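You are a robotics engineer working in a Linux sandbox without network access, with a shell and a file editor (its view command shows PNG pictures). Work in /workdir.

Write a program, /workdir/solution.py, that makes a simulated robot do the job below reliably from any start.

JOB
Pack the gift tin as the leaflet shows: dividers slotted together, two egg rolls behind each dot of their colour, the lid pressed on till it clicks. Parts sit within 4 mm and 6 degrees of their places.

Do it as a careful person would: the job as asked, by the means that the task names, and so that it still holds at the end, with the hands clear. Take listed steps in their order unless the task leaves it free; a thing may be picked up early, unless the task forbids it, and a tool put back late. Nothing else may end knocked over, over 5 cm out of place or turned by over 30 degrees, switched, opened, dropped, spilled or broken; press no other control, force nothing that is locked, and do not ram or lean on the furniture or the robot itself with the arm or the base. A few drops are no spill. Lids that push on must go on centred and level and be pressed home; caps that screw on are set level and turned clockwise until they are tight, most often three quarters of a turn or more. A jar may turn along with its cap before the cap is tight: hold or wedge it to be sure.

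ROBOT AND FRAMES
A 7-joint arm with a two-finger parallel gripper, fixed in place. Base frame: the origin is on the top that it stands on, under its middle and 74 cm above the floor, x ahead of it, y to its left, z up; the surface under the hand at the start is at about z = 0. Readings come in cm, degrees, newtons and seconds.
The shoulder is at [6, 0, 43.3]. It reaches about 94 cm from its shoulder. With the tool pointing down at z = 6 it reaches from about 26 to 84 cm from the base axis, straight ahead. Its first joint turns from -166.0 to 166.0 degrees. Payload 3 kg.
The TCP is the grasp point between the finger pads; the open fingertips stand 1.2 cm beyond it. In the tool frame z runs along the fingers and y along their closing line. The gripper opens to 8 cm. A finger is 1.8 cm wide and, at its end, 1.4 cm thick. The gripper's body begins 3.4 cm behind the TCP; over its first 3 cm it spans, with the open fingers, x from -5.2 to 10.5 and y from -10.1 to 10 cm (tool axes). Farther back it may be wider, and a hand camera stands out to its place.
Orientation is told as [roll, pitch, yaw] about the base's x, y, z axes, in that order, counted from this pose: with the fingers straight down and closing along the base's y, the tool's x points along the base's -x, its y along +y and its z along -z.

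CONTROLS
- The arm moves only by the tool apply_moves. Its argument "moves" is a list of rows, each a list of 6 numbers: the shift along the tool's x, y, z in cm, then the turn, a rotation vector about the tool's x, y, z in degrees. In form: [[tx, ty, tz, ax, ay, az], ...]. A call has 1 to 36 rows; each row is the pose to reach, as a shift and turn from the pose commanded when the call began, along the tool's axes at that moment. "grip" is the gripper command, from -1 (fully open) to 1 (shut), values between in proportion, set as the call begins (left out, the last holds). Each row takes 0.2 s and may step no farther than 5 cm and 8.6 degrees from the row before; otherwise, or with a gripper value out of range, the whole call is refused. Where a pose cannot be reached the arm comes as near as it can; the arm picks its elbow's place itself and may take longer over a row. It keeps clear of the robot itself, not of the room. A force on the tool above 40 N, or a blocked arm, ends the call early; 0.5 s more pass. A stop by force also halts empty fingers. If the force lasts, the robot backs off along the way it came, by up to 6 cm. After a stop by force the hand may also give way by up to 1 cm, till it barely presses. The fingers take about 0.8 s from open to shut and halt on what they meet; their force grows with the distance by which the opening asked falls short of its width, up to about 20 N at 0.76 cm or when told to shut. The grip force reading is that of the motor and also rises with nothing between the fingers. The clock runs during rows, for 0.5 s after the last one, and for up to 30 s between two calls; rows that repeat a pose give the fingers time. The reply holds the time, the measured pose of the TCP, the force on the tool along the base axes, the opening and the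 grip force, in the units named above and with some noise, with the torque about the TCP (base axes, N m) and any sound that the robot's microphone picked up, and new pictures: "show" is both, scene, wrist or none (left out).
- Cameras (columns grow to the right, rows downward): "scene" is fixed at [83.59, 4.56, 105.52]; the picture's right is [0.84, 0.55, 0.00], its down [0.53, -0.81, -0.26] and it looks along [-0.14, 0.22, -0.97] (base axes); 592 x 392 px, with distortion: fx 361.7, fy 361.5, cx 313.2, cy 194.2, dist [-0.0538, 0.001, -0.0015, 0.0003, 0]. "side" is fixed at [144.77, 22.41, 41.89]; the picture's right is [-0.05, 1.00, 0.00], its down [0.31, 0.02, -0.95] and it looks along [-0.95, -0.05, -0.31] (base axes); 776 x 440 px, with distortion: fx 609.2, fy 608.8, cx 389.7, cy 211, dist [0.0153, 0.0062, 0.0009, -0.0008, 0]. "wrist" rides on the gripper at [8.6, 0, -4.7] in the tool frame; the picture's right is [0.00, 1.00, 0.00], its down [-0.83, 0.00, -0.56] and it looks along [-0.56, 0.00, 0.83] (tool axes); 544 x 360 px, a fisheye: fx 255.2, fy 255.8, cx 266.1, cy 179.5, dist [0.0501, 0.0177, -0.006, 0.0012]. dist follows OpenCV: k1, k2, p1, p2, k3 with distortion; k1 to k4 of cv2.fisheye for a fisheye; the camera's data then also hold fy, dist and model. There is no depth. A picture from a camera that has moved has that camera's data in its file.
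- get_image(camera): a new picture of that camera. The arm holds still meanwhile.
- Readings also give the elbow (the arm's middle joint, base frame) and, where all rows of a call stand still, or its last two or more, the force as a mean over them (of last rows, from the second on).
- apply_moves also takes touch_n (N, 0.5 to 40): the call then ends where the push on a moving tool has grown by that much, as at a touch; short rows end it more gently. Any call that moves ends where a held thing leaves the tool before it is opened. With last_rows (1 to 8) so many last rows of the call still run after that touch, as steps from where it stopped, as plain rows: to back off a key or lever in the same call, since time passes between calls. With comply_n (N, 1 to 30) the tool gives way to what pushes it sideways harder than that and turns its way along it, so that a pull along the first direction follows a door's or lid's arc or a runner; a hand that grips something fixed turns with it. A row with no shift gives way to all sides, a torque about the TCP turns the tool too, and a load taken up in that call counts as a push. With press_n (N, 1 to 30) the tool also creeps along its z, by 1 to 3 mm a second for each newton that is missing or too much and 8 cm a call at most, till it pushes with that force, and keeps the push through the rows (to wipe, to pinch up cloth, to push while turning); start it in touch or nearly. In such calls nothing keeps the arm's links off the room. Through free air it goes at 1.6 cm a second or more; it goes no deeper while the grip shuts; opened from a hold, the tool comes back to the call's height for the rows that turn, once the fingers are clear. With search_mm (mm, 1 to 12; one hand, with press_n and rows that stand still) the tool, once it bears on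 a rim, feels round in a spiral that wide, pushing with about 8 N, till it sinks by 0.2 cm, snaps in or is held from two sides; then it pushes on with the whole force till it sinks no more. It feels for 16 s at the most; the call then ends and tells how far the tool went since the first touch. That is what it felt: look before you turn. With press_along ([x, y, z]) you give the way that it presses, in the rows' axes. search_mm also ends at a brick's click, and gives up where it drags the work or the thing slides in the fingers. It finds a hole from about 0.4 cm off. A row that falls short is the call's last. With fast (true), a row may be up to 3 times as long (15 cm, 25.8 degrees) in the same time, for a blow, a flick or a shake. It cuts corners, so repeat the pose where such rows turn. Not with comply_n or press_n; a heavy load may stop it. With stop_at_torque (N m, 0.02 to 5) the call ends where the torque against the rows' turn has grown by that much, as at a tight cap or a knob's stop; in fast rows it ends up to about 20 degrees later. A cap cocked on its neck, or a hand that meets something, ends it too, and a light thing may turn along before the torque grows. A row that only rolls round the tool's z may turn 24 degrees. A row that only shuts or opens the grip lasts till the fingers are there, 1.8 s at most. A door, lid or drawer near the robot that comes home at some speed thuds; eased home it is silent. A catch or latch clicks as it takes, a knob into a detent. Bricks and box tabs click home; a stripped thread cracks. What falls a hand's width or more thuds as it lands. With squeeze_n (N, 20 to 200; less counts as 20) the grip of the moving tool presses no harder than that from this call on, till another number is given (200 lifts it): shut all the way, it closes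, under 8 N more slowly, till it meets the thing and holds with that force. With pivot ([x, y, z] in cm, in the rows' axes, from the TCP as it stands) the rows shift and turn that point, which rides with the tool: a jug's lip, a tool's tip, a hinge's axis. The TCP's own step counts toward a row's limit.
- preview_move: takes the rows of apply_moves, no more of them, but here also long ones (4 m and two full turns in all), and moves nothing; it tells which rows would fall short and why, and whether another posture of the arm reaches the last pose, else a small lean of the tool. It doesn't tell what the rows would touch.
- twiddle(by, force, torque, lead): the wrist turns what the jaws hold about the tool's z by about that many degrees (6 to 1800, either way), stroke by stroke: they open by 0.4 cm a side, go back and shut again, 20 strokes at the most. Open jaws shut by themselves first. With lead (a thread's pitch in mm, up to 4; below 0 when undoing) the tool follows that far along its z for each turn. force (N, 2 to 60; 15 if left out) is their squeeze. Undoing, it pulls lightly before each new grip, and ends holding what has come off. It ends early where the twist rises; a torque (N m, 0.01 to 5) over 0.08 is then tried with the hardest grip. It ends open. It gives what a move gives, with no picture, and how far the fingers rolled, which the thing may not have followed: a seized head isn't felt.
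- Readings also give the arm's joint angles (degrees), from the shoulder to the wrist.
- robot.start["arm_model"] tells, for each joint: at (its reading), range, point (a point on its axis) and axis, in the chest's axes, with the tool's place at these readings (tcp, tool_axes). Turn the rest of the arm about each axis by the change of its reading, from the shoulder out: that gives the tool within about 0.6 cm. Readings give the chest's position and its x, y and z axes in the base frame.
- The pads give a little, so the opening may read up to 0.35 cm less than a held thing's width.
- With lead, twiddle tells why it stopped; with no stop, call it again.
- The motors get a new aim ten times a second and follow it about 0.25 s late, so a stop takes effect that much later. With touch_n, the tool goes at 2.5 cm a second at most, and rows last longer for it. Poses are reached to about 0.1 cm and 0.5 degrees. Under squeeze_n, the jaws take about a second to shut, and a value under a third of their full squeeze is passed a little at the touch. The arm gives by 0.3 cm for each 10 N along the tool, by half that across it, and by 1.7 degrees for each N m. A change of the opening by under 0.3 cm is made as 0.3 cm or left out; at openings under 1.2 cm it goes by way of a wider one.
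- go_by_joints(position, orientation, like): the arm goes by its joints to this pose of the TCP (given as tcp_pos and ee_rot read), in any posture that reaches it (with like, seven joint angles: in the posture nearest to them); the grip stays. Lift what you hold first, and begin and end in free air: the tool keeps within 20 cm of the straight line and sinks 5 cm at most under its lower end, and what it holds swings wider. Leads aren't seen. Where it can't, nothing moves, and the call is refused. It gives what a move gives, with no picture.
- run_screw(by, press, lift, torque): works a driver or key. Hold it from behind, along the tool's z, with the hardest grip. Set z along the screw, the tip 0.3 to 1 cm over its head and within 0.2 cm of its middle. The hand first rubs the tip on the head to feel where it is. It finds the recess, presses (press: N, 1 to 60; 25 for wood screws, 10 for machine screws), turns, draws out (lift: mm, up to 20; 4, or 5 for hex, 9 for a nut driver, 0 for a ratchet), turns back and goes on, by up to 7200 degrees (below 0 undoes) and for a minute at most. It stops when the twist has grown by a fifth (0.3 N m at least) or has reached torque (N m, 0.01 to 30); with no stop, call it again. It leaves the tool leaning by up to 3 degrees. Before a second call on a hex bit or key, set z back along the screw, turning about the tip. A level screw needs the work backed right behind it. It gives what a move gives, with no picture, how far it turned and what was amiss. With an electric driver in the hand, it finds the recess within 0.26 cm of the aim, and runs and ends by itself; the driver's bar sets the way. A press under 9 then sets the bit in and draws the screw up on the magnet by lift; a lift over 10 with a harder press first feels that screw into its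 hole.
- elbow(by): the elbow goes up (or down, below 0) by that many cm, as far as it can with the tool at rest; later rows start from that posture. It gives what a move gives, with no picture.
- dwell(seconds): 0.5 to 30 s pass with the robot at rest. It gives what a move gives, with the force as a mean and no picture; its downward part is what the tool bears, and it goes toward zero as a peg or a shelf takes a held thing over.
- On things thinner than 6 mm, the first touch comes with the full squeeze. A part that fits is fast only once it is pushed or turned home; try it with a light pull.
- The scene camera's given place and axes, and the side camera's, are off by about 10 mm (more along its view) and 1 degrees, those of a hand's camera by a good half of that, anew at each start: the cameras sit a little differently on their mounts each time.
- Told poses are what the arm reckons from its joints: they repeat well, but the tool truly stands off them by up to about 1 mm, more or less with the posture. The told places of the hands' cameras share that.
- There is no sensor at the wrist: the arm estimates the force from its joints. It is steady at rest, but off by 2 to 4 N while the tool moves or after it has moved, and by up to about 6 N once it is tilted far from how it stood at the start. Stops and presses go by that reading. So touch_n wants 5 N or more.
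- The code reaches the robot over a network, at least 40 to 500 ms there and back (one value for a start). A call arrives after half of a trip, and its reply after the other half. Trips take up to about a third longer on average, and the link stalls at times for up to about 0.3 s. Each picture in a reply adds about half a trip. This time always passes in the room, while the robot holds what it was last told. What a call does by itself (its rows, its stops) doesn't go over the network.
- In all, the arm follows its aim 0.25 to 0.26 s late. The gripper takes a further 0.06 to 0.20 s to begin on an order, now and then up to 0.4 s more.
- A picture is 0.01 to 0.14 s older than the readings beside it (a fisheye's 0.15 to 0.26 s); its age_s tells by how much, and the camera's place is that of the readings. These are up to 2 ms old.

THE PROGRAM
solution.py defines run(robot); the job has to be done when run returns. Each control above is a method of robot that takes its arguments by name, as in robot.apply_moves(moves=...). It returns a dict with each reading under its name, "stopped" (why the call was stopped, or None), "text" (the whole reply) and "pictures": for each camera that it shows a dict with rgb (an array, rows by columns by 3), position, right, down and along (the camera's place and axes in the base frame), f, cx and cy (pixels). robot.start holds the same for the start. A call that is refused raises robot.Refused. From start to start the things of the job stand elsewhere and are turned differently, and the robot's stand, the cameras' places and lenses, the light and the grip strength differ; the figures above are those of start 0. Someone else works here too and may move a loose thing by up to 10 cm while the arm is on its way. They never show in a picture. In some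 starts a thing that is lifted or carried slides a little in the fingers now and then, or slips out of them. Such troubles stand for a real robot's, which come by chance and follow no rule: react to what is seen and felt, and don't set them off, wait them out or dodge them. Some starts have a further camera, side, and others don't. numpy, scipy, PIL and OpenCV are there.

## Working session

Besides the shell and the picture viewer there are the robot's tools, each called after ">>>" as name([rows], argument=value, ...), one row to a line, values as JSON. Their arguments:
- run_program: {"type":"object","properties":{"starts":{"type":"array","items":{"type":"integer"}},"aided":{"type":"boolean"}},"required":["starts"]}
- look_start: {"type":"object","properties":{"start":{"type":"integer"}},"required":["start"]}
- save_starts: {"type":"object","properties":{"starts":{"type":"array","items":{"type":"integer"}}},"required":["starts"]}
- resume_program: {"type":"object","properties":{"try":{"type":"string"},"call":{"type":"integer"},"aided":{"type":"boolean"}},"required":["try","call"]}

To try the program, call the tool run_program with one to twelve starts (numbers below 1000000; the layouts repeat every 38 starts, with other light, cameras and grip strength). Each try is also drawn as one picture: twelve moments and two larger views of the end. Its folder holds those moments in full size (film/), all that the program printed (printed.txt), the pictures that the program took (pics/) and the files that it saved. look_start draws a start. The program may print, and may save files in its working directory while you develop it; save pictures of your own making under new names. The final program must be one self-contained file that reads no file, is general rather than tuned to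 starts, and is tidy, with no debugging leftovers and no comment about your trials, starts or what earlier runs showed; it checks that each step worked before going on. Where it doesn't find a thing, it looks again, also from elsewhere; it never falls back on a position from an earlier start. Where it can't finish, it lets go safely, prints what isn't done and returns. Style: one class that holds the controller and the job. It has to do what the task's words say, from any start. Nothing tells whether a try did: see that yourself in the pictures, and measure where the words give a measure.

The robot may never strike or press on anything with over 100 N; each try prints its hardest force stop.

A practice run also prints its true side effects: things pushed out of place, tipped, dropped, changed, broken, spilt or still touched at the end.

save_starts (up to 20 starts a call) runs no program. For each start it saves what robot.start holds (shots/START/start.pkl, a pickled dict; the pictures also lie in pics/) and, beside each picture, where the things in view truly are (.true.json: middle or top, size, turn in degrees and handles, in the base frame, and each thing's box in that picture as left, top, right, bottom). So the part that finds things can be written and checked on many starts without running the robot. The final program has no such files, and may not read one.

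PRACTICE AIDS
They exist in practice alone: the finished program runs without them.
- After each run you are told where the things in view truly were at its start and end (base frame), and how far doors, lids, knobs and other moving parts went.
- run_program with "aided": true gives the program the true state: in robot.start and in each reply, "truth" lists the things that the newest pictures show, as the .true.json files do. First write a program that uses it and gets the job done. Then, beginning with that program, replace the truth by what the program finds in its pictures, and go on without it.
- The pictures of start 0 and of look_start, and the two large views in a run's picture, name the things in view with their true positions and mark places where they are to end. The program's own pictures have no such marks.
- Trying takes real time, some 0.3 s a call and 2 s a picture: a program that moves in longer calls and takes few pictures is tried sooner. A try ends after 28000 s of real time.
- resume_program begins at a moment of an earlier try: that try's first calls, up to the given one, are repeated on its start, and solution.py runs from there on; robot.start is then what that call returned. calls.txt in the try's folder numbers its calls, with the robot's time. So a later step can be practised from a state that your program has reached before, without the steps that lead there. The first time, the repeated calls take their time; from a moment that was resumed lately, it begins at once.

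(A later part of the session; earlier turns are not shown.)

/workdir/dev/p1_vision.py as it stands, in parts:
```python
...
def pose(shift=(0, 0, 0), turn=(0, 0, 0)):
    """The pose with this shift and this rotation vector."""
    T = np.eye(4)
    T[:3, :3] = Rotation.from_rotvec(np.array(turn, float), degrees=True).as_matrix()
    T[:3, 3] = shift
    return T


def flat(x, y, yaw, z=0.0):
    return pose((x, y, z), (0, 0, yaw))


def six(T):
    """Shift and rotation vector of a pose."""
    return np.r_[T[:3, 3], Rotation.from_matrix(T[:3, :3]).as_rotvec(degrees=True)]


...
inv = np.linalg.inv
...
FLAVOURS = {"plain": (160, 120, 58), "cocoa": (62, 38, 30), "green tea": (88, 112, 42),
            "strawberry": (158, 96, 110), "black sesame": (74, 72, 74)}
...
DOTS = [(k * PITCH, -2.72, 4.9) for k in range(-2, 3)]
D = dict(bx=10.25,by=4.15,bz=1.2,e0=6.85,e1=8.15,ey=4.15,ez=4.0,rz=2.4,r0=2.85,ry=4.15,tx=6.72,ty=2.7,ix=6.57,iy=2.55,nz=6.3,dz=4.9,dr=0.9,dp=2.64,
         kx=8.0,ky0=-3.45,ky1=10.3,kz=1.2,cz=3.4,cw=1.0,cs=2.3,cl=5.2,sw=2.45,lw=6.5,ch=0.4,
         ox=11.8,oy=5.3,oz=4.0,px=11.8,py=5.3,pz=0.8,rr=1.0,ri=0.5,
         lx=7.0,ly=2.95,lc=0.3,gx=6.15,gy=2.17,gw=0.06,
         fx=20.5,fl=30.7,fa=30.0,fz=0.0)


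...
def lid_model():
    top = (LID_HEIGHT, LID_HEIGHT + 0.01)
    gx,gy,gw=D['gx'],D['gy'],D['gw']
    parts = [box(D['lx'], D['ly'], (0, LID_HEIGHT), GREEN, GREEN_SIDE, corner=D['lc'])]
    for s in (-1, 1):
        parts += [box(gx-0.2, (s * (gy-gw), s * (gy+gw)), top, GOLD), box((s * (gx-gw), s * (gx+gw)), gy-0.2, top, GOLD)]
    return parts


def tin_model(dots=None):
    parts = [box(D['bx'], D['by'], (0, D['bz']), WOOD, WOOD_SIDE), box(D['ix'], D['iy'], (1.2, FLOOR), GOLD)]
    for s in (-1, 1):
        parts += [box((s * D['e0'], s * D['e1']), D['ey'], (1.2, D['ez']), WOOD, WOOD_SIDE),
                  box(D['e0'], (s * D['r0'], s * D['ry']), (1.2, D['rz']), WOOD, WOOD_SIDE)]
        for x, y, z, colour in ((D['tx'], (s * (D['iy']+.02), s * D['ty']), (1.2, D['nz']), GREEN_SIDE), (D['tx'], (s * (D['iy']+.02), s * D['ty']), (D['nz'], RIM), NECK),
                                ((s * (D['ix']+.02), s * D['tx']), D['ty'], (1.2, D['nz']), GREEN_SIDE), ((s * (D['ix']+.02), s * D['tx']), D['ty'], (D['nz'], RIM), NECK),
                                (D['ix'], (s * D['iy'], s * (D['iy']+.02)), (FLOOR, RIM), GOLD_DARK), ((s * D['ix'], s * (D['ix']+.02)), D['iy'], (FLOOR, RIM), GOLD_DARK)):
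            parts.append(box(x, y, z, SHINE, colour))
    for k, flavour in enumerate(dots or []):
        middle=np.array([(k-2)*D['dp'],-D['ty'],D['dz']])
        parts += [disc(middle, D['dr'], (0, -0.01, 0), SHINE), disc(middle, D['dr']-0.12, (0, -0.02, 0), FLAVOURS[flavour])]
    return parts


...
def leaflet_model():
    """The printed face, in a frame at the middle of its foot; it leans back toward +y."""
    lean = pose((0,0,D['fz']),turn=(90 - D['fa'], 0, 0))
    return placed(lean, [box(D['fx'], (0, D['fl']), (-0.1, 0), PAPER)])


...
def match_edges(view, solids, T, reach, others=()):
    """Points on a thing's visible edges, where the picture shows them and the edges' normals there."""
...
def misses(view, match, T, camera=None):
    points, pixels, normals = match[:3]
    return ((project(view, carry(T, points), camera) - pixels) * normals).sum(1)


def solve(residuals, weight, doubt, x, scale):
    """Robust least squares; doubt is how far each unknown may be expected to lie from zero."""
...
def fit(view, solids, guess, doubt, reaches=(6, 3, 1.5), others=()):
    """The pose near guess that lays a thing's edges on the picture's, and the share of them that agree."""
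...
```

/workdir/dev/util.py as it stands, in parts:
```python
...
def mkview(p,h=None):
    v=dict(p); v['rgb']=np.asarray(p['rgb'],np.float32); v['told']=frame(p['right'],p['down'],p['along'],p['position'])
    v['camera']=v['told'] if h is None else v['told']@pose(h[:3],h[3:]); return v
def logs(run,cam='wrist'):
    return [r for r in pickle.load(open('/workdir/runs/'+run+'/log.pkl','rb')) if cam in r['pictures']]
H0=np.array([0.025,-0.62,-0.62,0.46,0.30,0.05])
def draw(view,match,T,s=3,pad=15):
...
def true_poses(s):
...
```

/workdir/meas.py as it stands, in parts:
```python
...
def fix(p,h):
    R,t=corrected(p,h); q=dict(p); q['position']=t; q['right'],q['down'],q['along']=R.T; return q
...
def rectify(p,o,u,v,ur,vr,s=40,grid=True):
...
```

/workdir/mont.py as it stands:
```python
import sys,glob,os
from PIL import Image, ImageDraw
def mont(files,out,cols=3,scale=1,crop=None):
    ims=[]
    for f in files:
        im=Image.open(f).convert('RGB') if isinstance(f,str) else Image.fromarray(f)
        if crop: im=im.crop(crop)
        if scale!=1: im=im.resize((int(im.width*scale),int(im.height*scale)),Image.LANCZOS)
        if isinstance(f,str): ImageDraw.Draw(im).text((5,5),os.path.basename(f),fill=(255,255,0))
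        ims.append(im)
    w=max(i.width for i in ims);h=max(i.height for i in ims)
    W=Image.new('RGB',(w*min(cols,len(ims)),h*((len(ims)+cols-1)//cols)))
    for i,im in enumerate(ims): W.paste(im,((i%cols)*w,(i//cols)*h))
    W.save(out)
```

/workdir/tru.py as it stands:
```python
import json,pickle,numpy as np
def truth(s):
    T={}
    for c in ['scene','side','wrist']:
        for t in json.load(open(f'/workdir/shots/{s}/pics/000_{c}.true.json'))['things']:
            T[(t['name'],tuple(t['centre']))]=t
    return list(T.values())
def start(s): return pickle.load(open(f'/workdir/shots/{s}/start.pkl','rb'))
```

View /workdir/v/a.png

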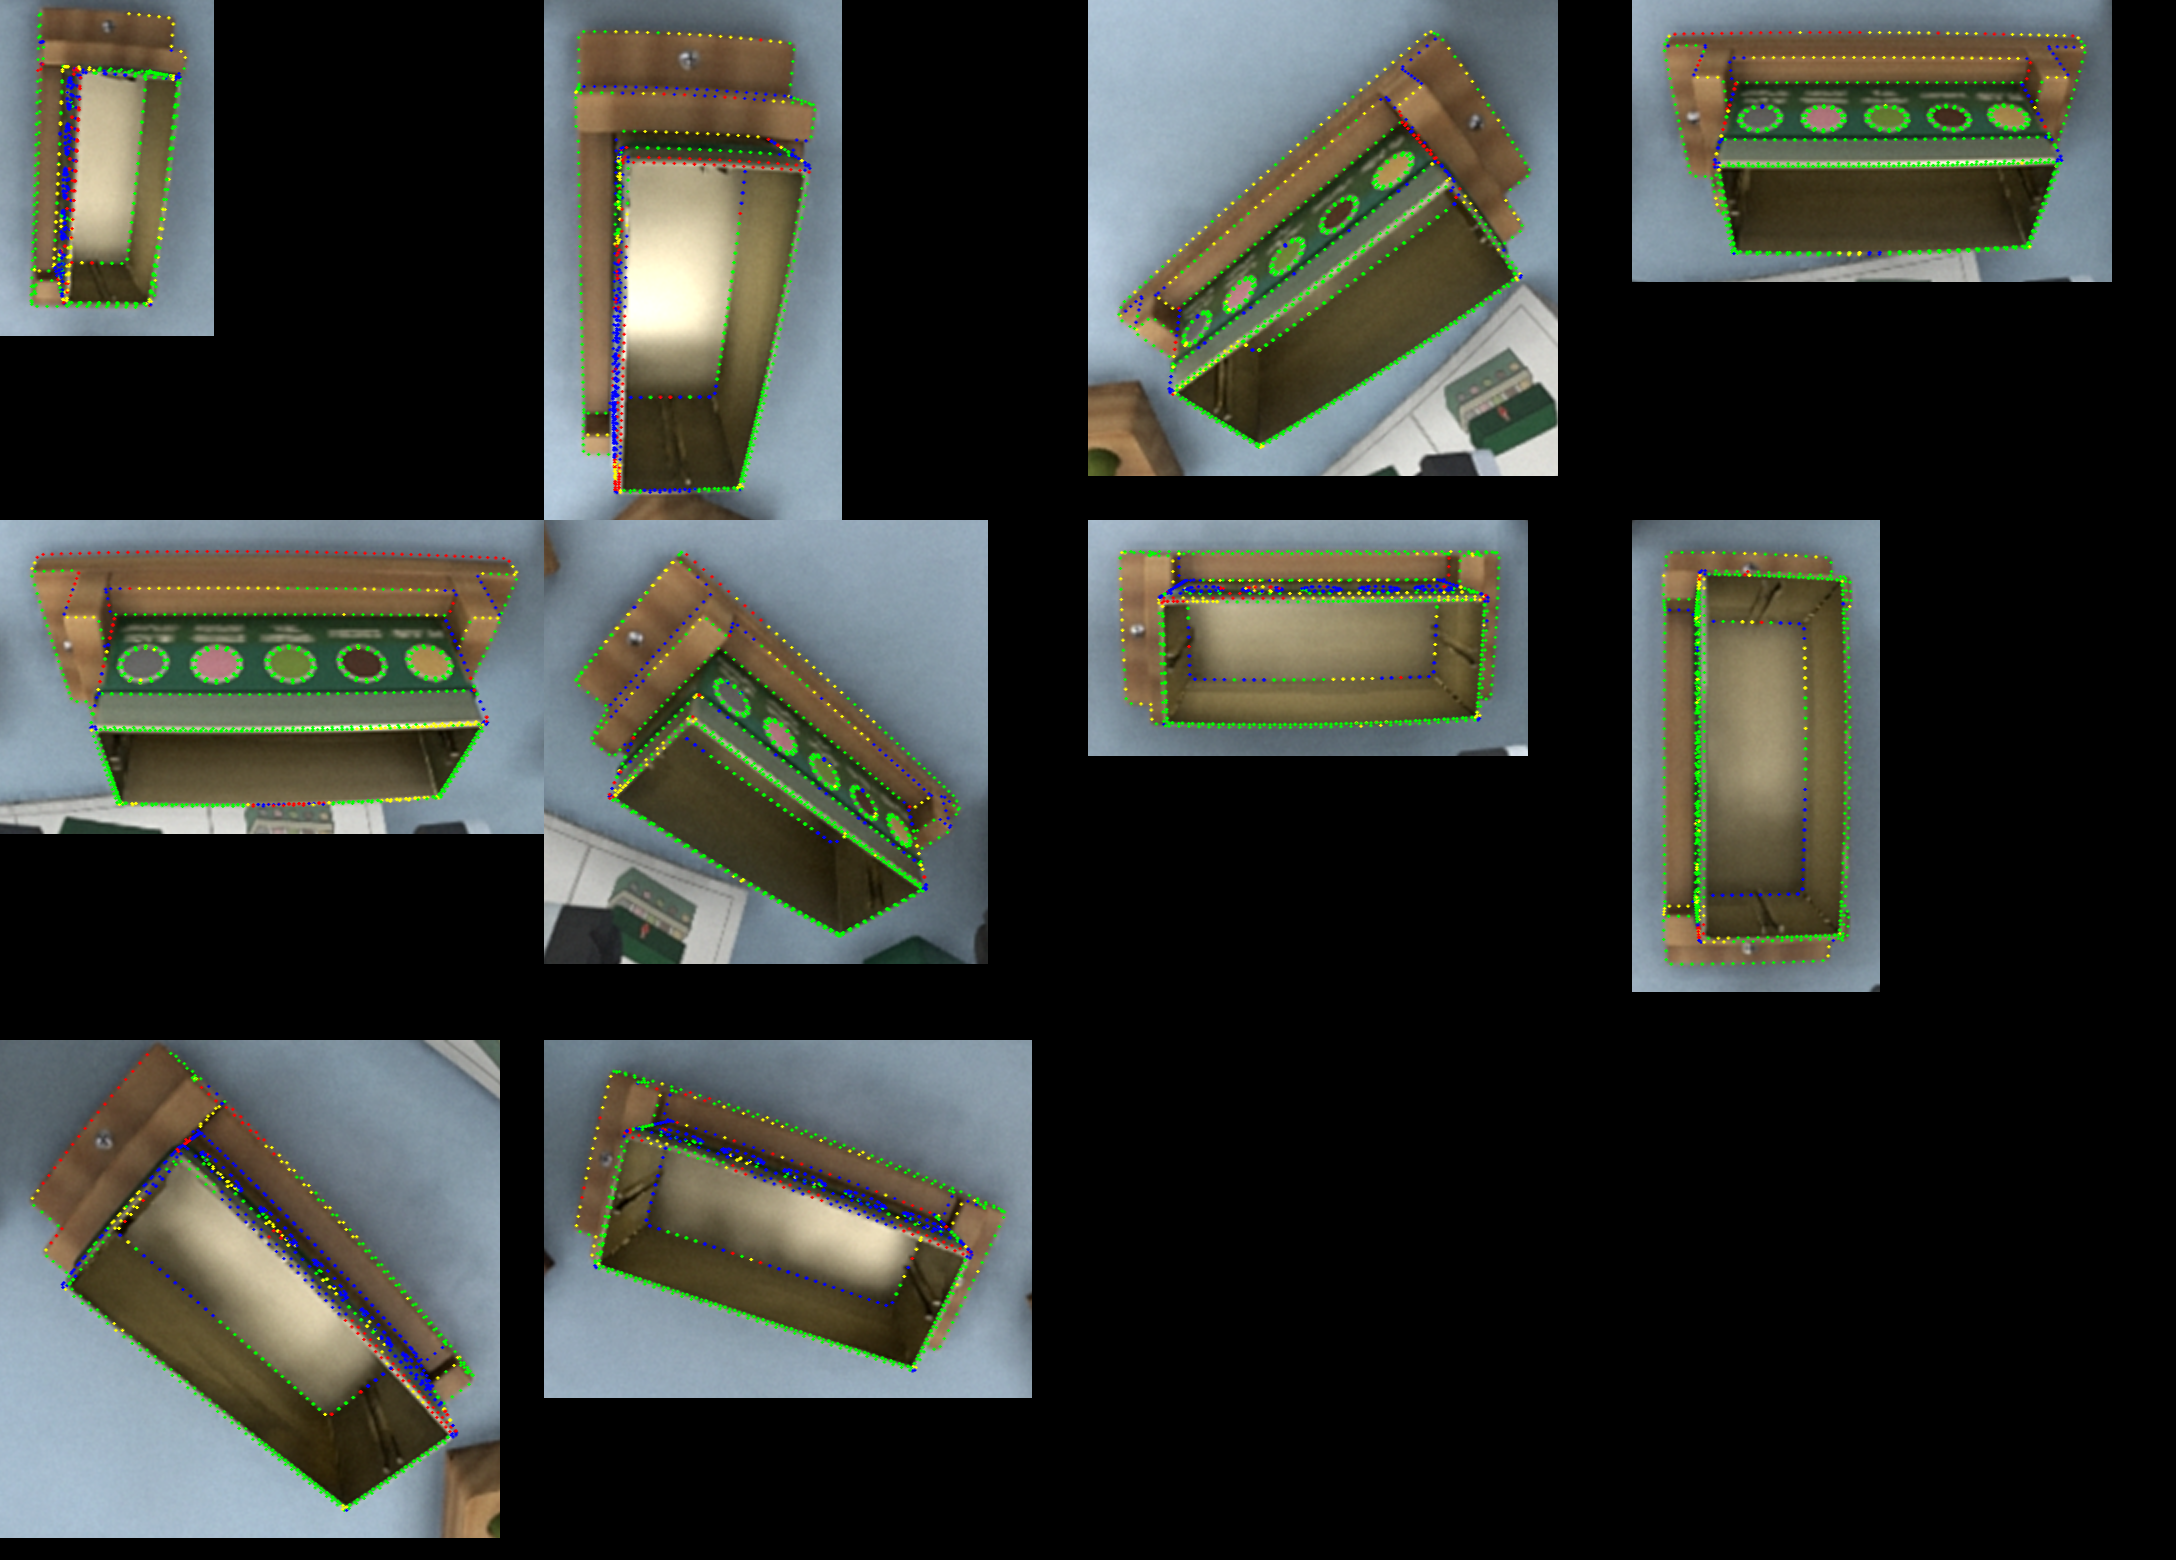

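View /workdir/v/b.png

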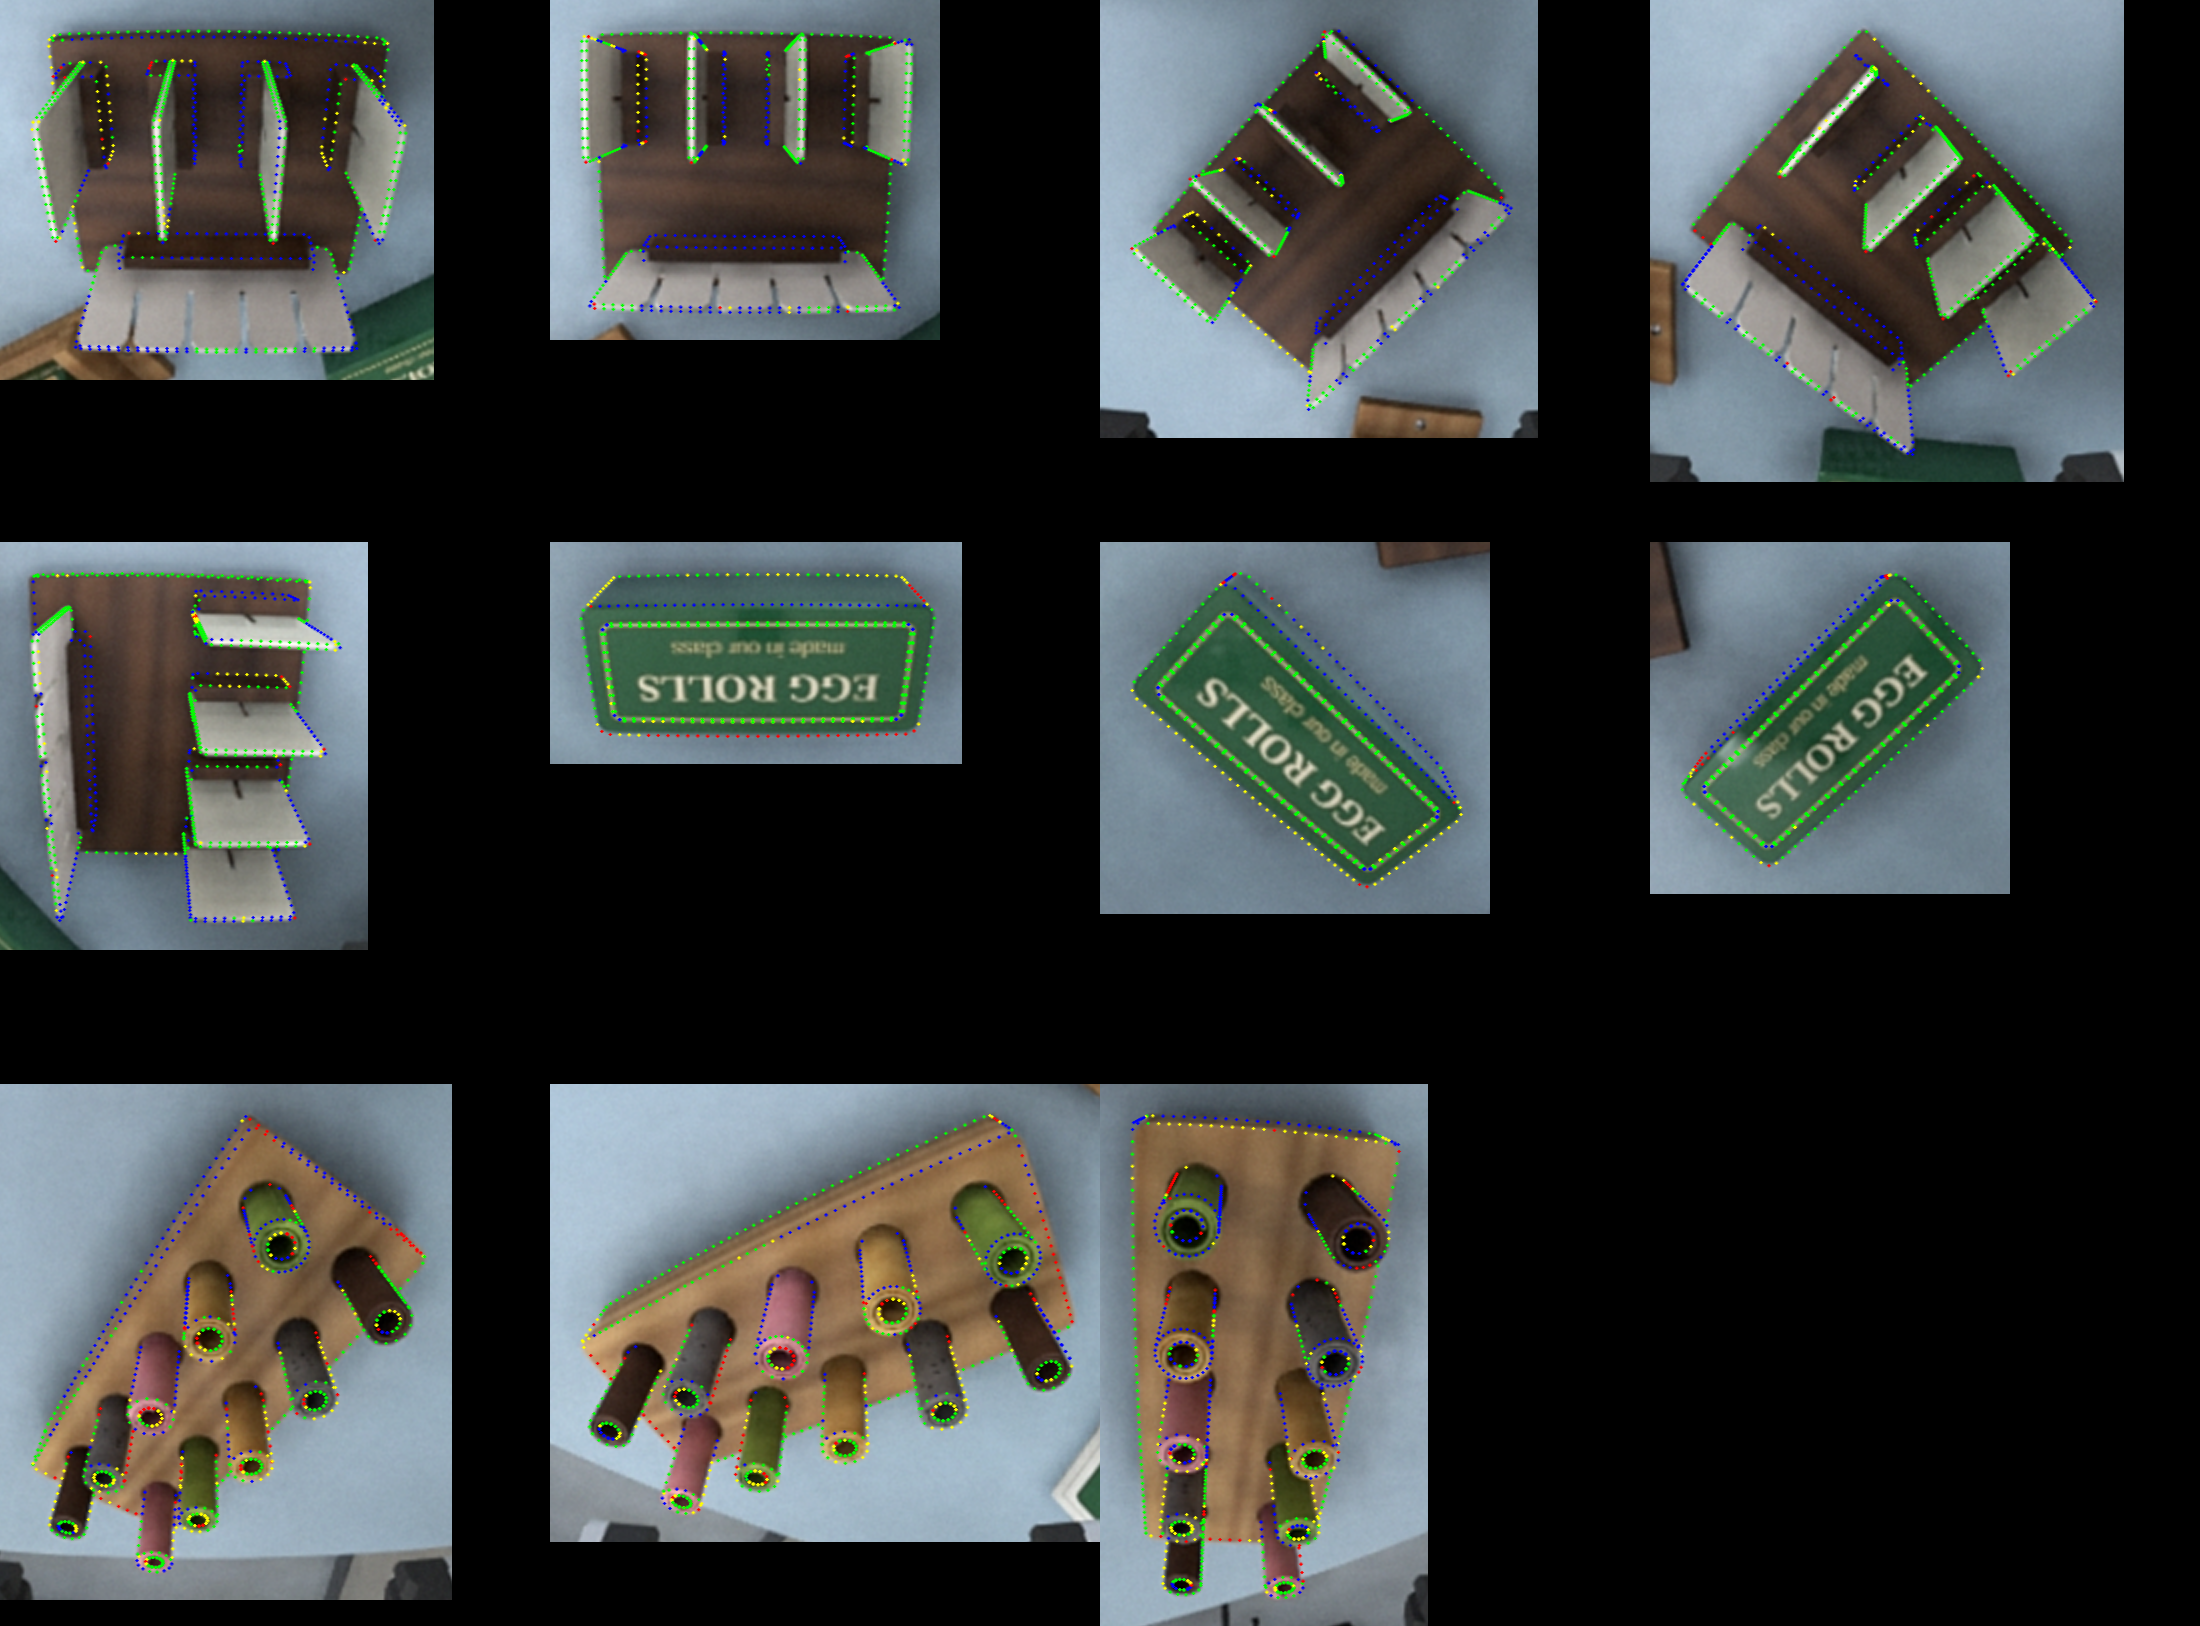

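```bash
cd /workdir; sed -i 's/^TABLE = .*/TABLE = (112, 132, 150)/; s/^CARD, CARD_EDGE = .*/CARD, CARD_EDGE = (150, 150, 143), (190, 190, 185)/; s/^GREEN, GREEN_SIDE = .*/GREEN, GREEN_SIDE = (38, 82, 52), (28, 62, 44)/' dev/p1_vision.py
sed -i 's/> 12$/> 16/' dev/p1_vision.py
sed -i "s/parts = \[box(D\['lx'\], D\['ly'\], (0, LID_HEIGHT), GREEN, GREEN_SIDE/parts = [box(D['lx'], D['ly'], (0, D['lh']), GREEN, GREEN/; s/top = (LID_HEIGHT, LID_HEIGHT + 0.01)/top = (D['lh'], D['lh'] + 0.01)/; s/lx=7.0,/lh=4.3,rim=7.7,lx=7.0,/; s/(D\['nz'\], RIM)/(D['nz'], D['rim'])/g; s/(FLOOR, RIM)/(FLOOR, D['rim'])/g" dev/p1_vision.py
cat > dev/dims.py <<'E'
from util import *
import scipy.sparse as sp
L=logs('004_start0'); L5=logs('005_start0'); tp=true_poses(0)
sets=[('tin',lambda:tin_model(list(FLAVOURS)),flat(52.97,26.9,0),[L[i] for i in range(0,10)]+L5[:7]),('rack',full_rack,tp['rack'],L[11:16]),('lid',lid_model,tp['lid'],L[16:19]+[L[13],L[15]]),('block',full_block,tp['block'],L[19:22]+[L[6],L[10]])]
keys=['bx','by','bz','e0','e1','ey','ez','rz','r0','ry','tx','ty','ix','iy','nz','dz','dr','dp','rim','kx','ky0','ky1','kz','sw','lw','ox','oy','oz','px','py','rr','ri','lx','ly','lc','gx','gy','lh']
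D0=np.array([D[k] for k in keys]); nk=len(keys); nv=sum(len(s[3]) for s in sets)
x=np.zeros(nk+6+12+3*nv); x[nk:nk+6]=H0
doubt=np.r_[np.full(nk,.15),[2]*6,[1]*12,[.04]*(3*nv)]
def unpack(x):
    for k,v in zip(keys,D0+x[:nk]): D[k]=v
    h=x[nk:nk+6]; out=[]; j=0
    for i,(n,mf,G,R) in enumerate(sets):
        M=mf(); E=np.vstack([s['edges'] for s in M]); a=x[nk+6+3*i:][:3]
        for r in R:
            out.append((n,M,E,pose(x[nk+18+3*j:][:3])@G@flat(*a),r,h)); j+=1
    return out
VV={}
def vw(r,h):
    if id(r) not in VV: VV[id(r)]=mkview(r['pictures']['wrist'])
    v=VV[id(r)]; v['camera']=v['told']@pose(h[:3],h[3:]); return v
for reach in (4,2.5,1.5,1.5):
    ms=[match_edges(vw(r,h),M,T,reach) for n,M,E,T,r,h in unpack(x)]
    def res(x):
        o=[]
        for (n,M,E,T,r,h),m in zip(unpack(x),ms):
            P=E[m[4],0]+(E[m[4],1]-E[m[4],0])*m[5][:,None]; o.append(misses(vw(r,h),(P,m[1],m[2]),T))
        return np.concatenate(o)
    w0=np.concatenate([m[3] for m in ms])
    r=res(x); J=np.stack([(res(x+1e-3*e)-r)/1e-3 for e in np.eye(len(x))],1); x0=x.copy()
    for _ in range(8):
        rr=r+J@(x-x0); w=.25*w0/(1+(rr/(.6*reach))**2)**2
        x=x-np.linalg.solve(J.T@(J*w[:,None])+np.diag(1/doubt**2),J.T@(rr*w)+x/doubt**2)
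    r=res(x); print(reach,np.median(abs(r[w0>.5])),np.mean(w0>.3))
print({k:round(float(D[k]),2) for k in keys}); print('h',x[nk:nk+6]); print(x[nk+6:nk+18].reshape(4,3)); print(x[nk+18:].reshape(-1,3))
ims=[draw(vw(r,h),match_edges(vw(r,h),M,T,1.5),T,2) for n,M,E,T,r,h in unpack(x)]
mont([ims[i] for i in (1,4,5,8,9,12,13,15)],'v/a.png',4); mont([ims[i] for i in (17,19,21,22,23,27,28,29)],'v/b.png',4)
E
time python dev/dims.py
```

```text
4 0.2528655427993954 0.8600408380681818
2.5 0.21873938270858956 0.8381726158763985
1.5 0.19675021714666477 0.7997957099080695
1.5 0.19402324268267968 0.7940980400871073
{'bx': 10.32, 'by': 4.13, 'bz': 1.13, 'e0': 6.9, 'e1': 8.21, 'ey': 4.18, 'ez': 3.92, 'rz': 2.33, 'r0': 2.85, 'ry': 4.2, 'tx': 6.76, 'ty': 2.72, 'ix': 6.56, 'iy': 2.52, 'nz': 6.27, 'dz': 4.84, 'dr': 0.9, 'dp': 2.65, 'rim': 7.7, 'kx': 7.96, 'ky0': -3.46, 'ky1': 10.4, 'kz': 1.18, 'sw': 2.44, 'lw': 6.51, 'ox': 11.98, 'oy': 5.29, 'oz': 4.03, 'px': 11.94, 'py': 5.26, 'rr': 0.97, 'ri': 0.48, 'lx': 6.94, 'ly': 2.87, 'lc': 0.34, 'gx': 6.13, 'gy': 2.12, 'lh': 4.36}
h [ 0.01 -0.64 -0.63  0.38  0.35  0.01]
[[ 0.01  0.02  0.05]
 [-0.11  0.11 -0.41]
 [ 0.    0.15  0.11]
 [-0.11  0.11  0.  ]]
[[ 0.01 -0.01 -0.01]
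 [-0.01  0.   -0.02]
 [-0.    0.    0.02]
 [-0.    0.    0.03]
 [-0.01 -0.02  0.02]
 [ 0.01  0.    0.02]
 [-0.    0.01  0.02]
 [ 0.01 -0.03  0.  ]
 [-0.    0.01 -0.02]
 [-0.   -0.   -0.04]
 [ 0.01  0.02 -0.01]
 [-0.02  0.03  0.01]
 [-0.01 -0.02  0.01]
 [-0.01  0.01 -0.03]
 [-0.   -0.02  0.04]
 [ 0.    0.01 -0.05]
 [ 0.01  0.01 -0.02]
 [ 0.01  0.    0.02]
 [-0.01  0.01  0.  ]
 [ 0.   -0.02  0.  ]
 [ 0.01  0.    0.02]
 [-0.01  0.01  0.01]
 [ 0.01 -0.   -0.01]
 [ 0.01  0.   -0.  ]
 [-0.02  0.   -0.  ]
 [-0.02 -0.02 -0.01]
 [ 0.01  0.02  0.02]
 [-0.    0.   -0.  ]
 [ 0.02 -0.04 -0.02]
 [ 0.01  0.   -0.01]
 [-0.01  0.03 -0.02]
 [-0.02 -0.01 -0.03]]
real	0m21.474s
user	0m22.551s
sys	0m0.419s
```

```bash
cd /workdir; python - <<'E'
import re
s=open('dev/p1_vision.py').read()
s=s.replace("D = dict(bx=10.25","D = dict(bx=10.25")
s=s.replace("fx=20.5,fl=30.7,fa=30.0,fz=0.0)","fx=20.5,fl=30.7,fa=30.0,fz=0.0)\nD.update({'bx': 10.3, 'by': 4.14, 'bz': 1.15, 'e0': 6.9, 'e1': 8.2, 'ey': 4.18, 'ez': 3.93, 'rz': 2.33, 'r0': 2.85, 'ry': 4.18, 'tx': 6.76, 'ty': 2.72, 'ix': 6.56, 'iy': 2.52, 'nz': 6.27, 'dz': 4.85, 'dr': 0.9, 'dp': 2.65, 'rim': 7.7, 'kx': 7.96, 'ky0': -3.46, 'ky1': 10.4, 'kz': 1.2, 'sw': 2.44, 'lw': 6.5, 'ox': 11.98, 'oy': 5.29, 'oz': 4.0, 'px': 11.98, 'py': 5.29, 'rr': 0.98, 'ri': 0.48, 'lx': 6.94, 'ly': 2.87, 'lc': 0.34, 'gx': 6.13, 'gy': 2.12, 'lh': 4.35})")
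open('dev/p1_vision.py','w').write(s)
E
cat > dev/t2.py <<'E'
from util import *
import meas
L=logs('004_start0'); V=[mkview(r['pictures']['wrist'],H0) for r in L]
G=flat(63.7,52.4,16)@flat(0,-7.7,0); ims=[]
S=start(0)['pictures']
for i in (0,1,10,6,7,8,3,16):
    T,q,m=fit(V[i],leaflet_model(),G,[1,1,.01,.01,.01,3],(12,8,4)); print(i,six(inv(G)@T),q); ims.append(draw(V[i],m,T,1,100))
mont(ims,'v/a.png',3)
F=G@pose(turn=(60,0,0)); ims=[]
for p in (meas.fix(L[10]['pictures']['wrist'],H0),meas.fix(L[0]['pictures']['wrist'],H0),S['scene'],S['side']):
    ims.append(meas.rectify(p,F[:3,3],F[:3,0],F[:3,1],(-24,24),(-3,34),s=16))
mont(ims,'v/b.png',2)
E
python dev/t2.py
```

```text
0 [-0.43 -1.58 -0.    0.   -0.   -0.43] 0.7925925925925926
1 [-0.33 -1.52 -0.    0.   -0.   -0.2 ] 0.8085106382978723
10 [-0.68 -1.57 -0.   -0.   -0.   -0.17] 0.7724550898203593
6 [-0.61 -1.42 -0.    0.    0.   -0.04] 0.7916666666666666
7 [-0.6  -1.51 -0.   -0.    0.   -0.14] 0.8780487804878049
8 [ 0.18 -1.67 -0.    0.   -0.   -0.12] 0.967741935483871
3 [-0.57 -1.07 -0.    0.    0.   -0.21] 0.6746987951807228
16 [ 0.11 -1.76 -0.    0.    0.   -0.32] 0.7884615384615384
```

View /workdir/v/b.png

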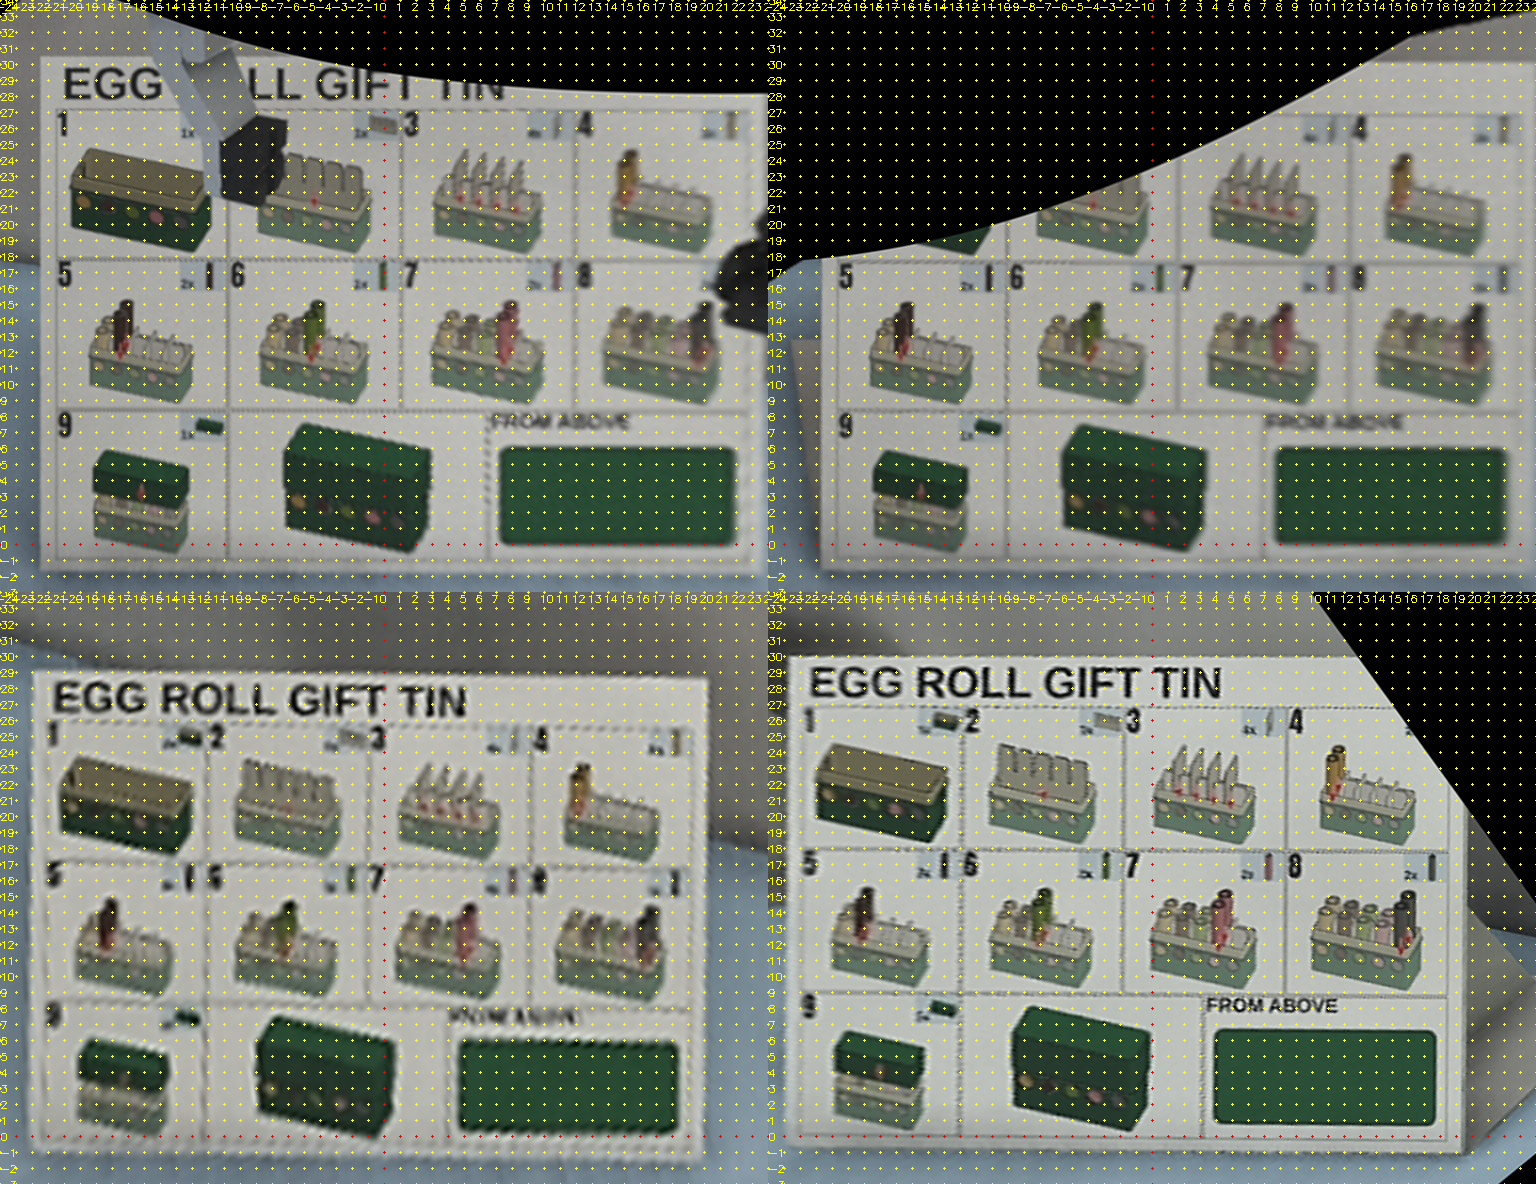

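```bash
cd /workdir; cat > dev/t2.py <<'E'
from util import *
import meas
L=logs('004_start0'); V=[mkview(r['pictures']['wrist'],H0) for r in L]
G=flat(63.7,52.4,16)@flat(-.3,-9.2,-.2); idx=(0,1,10,6,7,8,3,16,9,5,11)
keys=['fx','fl','fa']; D0=np.array([D[k] for k in keys]); x=np.zeros(6)
def up(x):
    D.update(zip(keys,D0+x[:3])); M=leaflet_model(); return M,np.vstack([s['edges'] for s in M]),G@flat(*x[3:])
for reach in (12,8,4,2):
    M,E,T=up(x); ms=[match_edges(V[i],M,T,reach) for i in idx]
    def res(x):
        M,E,T=up(x); return np.concatenate([misses(V[i],(E[m[4],0]+(E[m[4],1]-E[m[4],0])*m[5][:,None],m[1],m[2]),T) for i,m in zip(idx,ms)])
    x=solve(res,np.concatenate([m[3] for m in ms]),np.array([2,2,3,2,2,3.]),x,reach*.6); print(D0+x[:3],six(up(x)[2]),np.median(abs(res(x))))
F=up(x)[2]@pose(turn=(90-D['fa'],0,0))
mont([meas.rectify(meas.fix(L[10]['pictures']['wrist'],H0),F[:3,3],F[:3,0],F[:3,1],(-22,22),(-1,32),s=26)],'v/b.png',1)
E
python dev/t2.py
```

```text
[21.08 30.22 28.17] [66.34 43.51  0.    0.    0.   15.91] 0.8002485018677201
[21.12 30.22 28.18] [66.38 43.52  0.    0.    0.   15.93] 0.7774914370827687
[21.15 30.23 28.13] [66.4  43.51  0.    0.    0.   15.9 ] 0.6932916270700944
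[21.17 30.21 28.03] [66.42 43.49  0.    0.    0.   15.83] 0.6382278659653754
```

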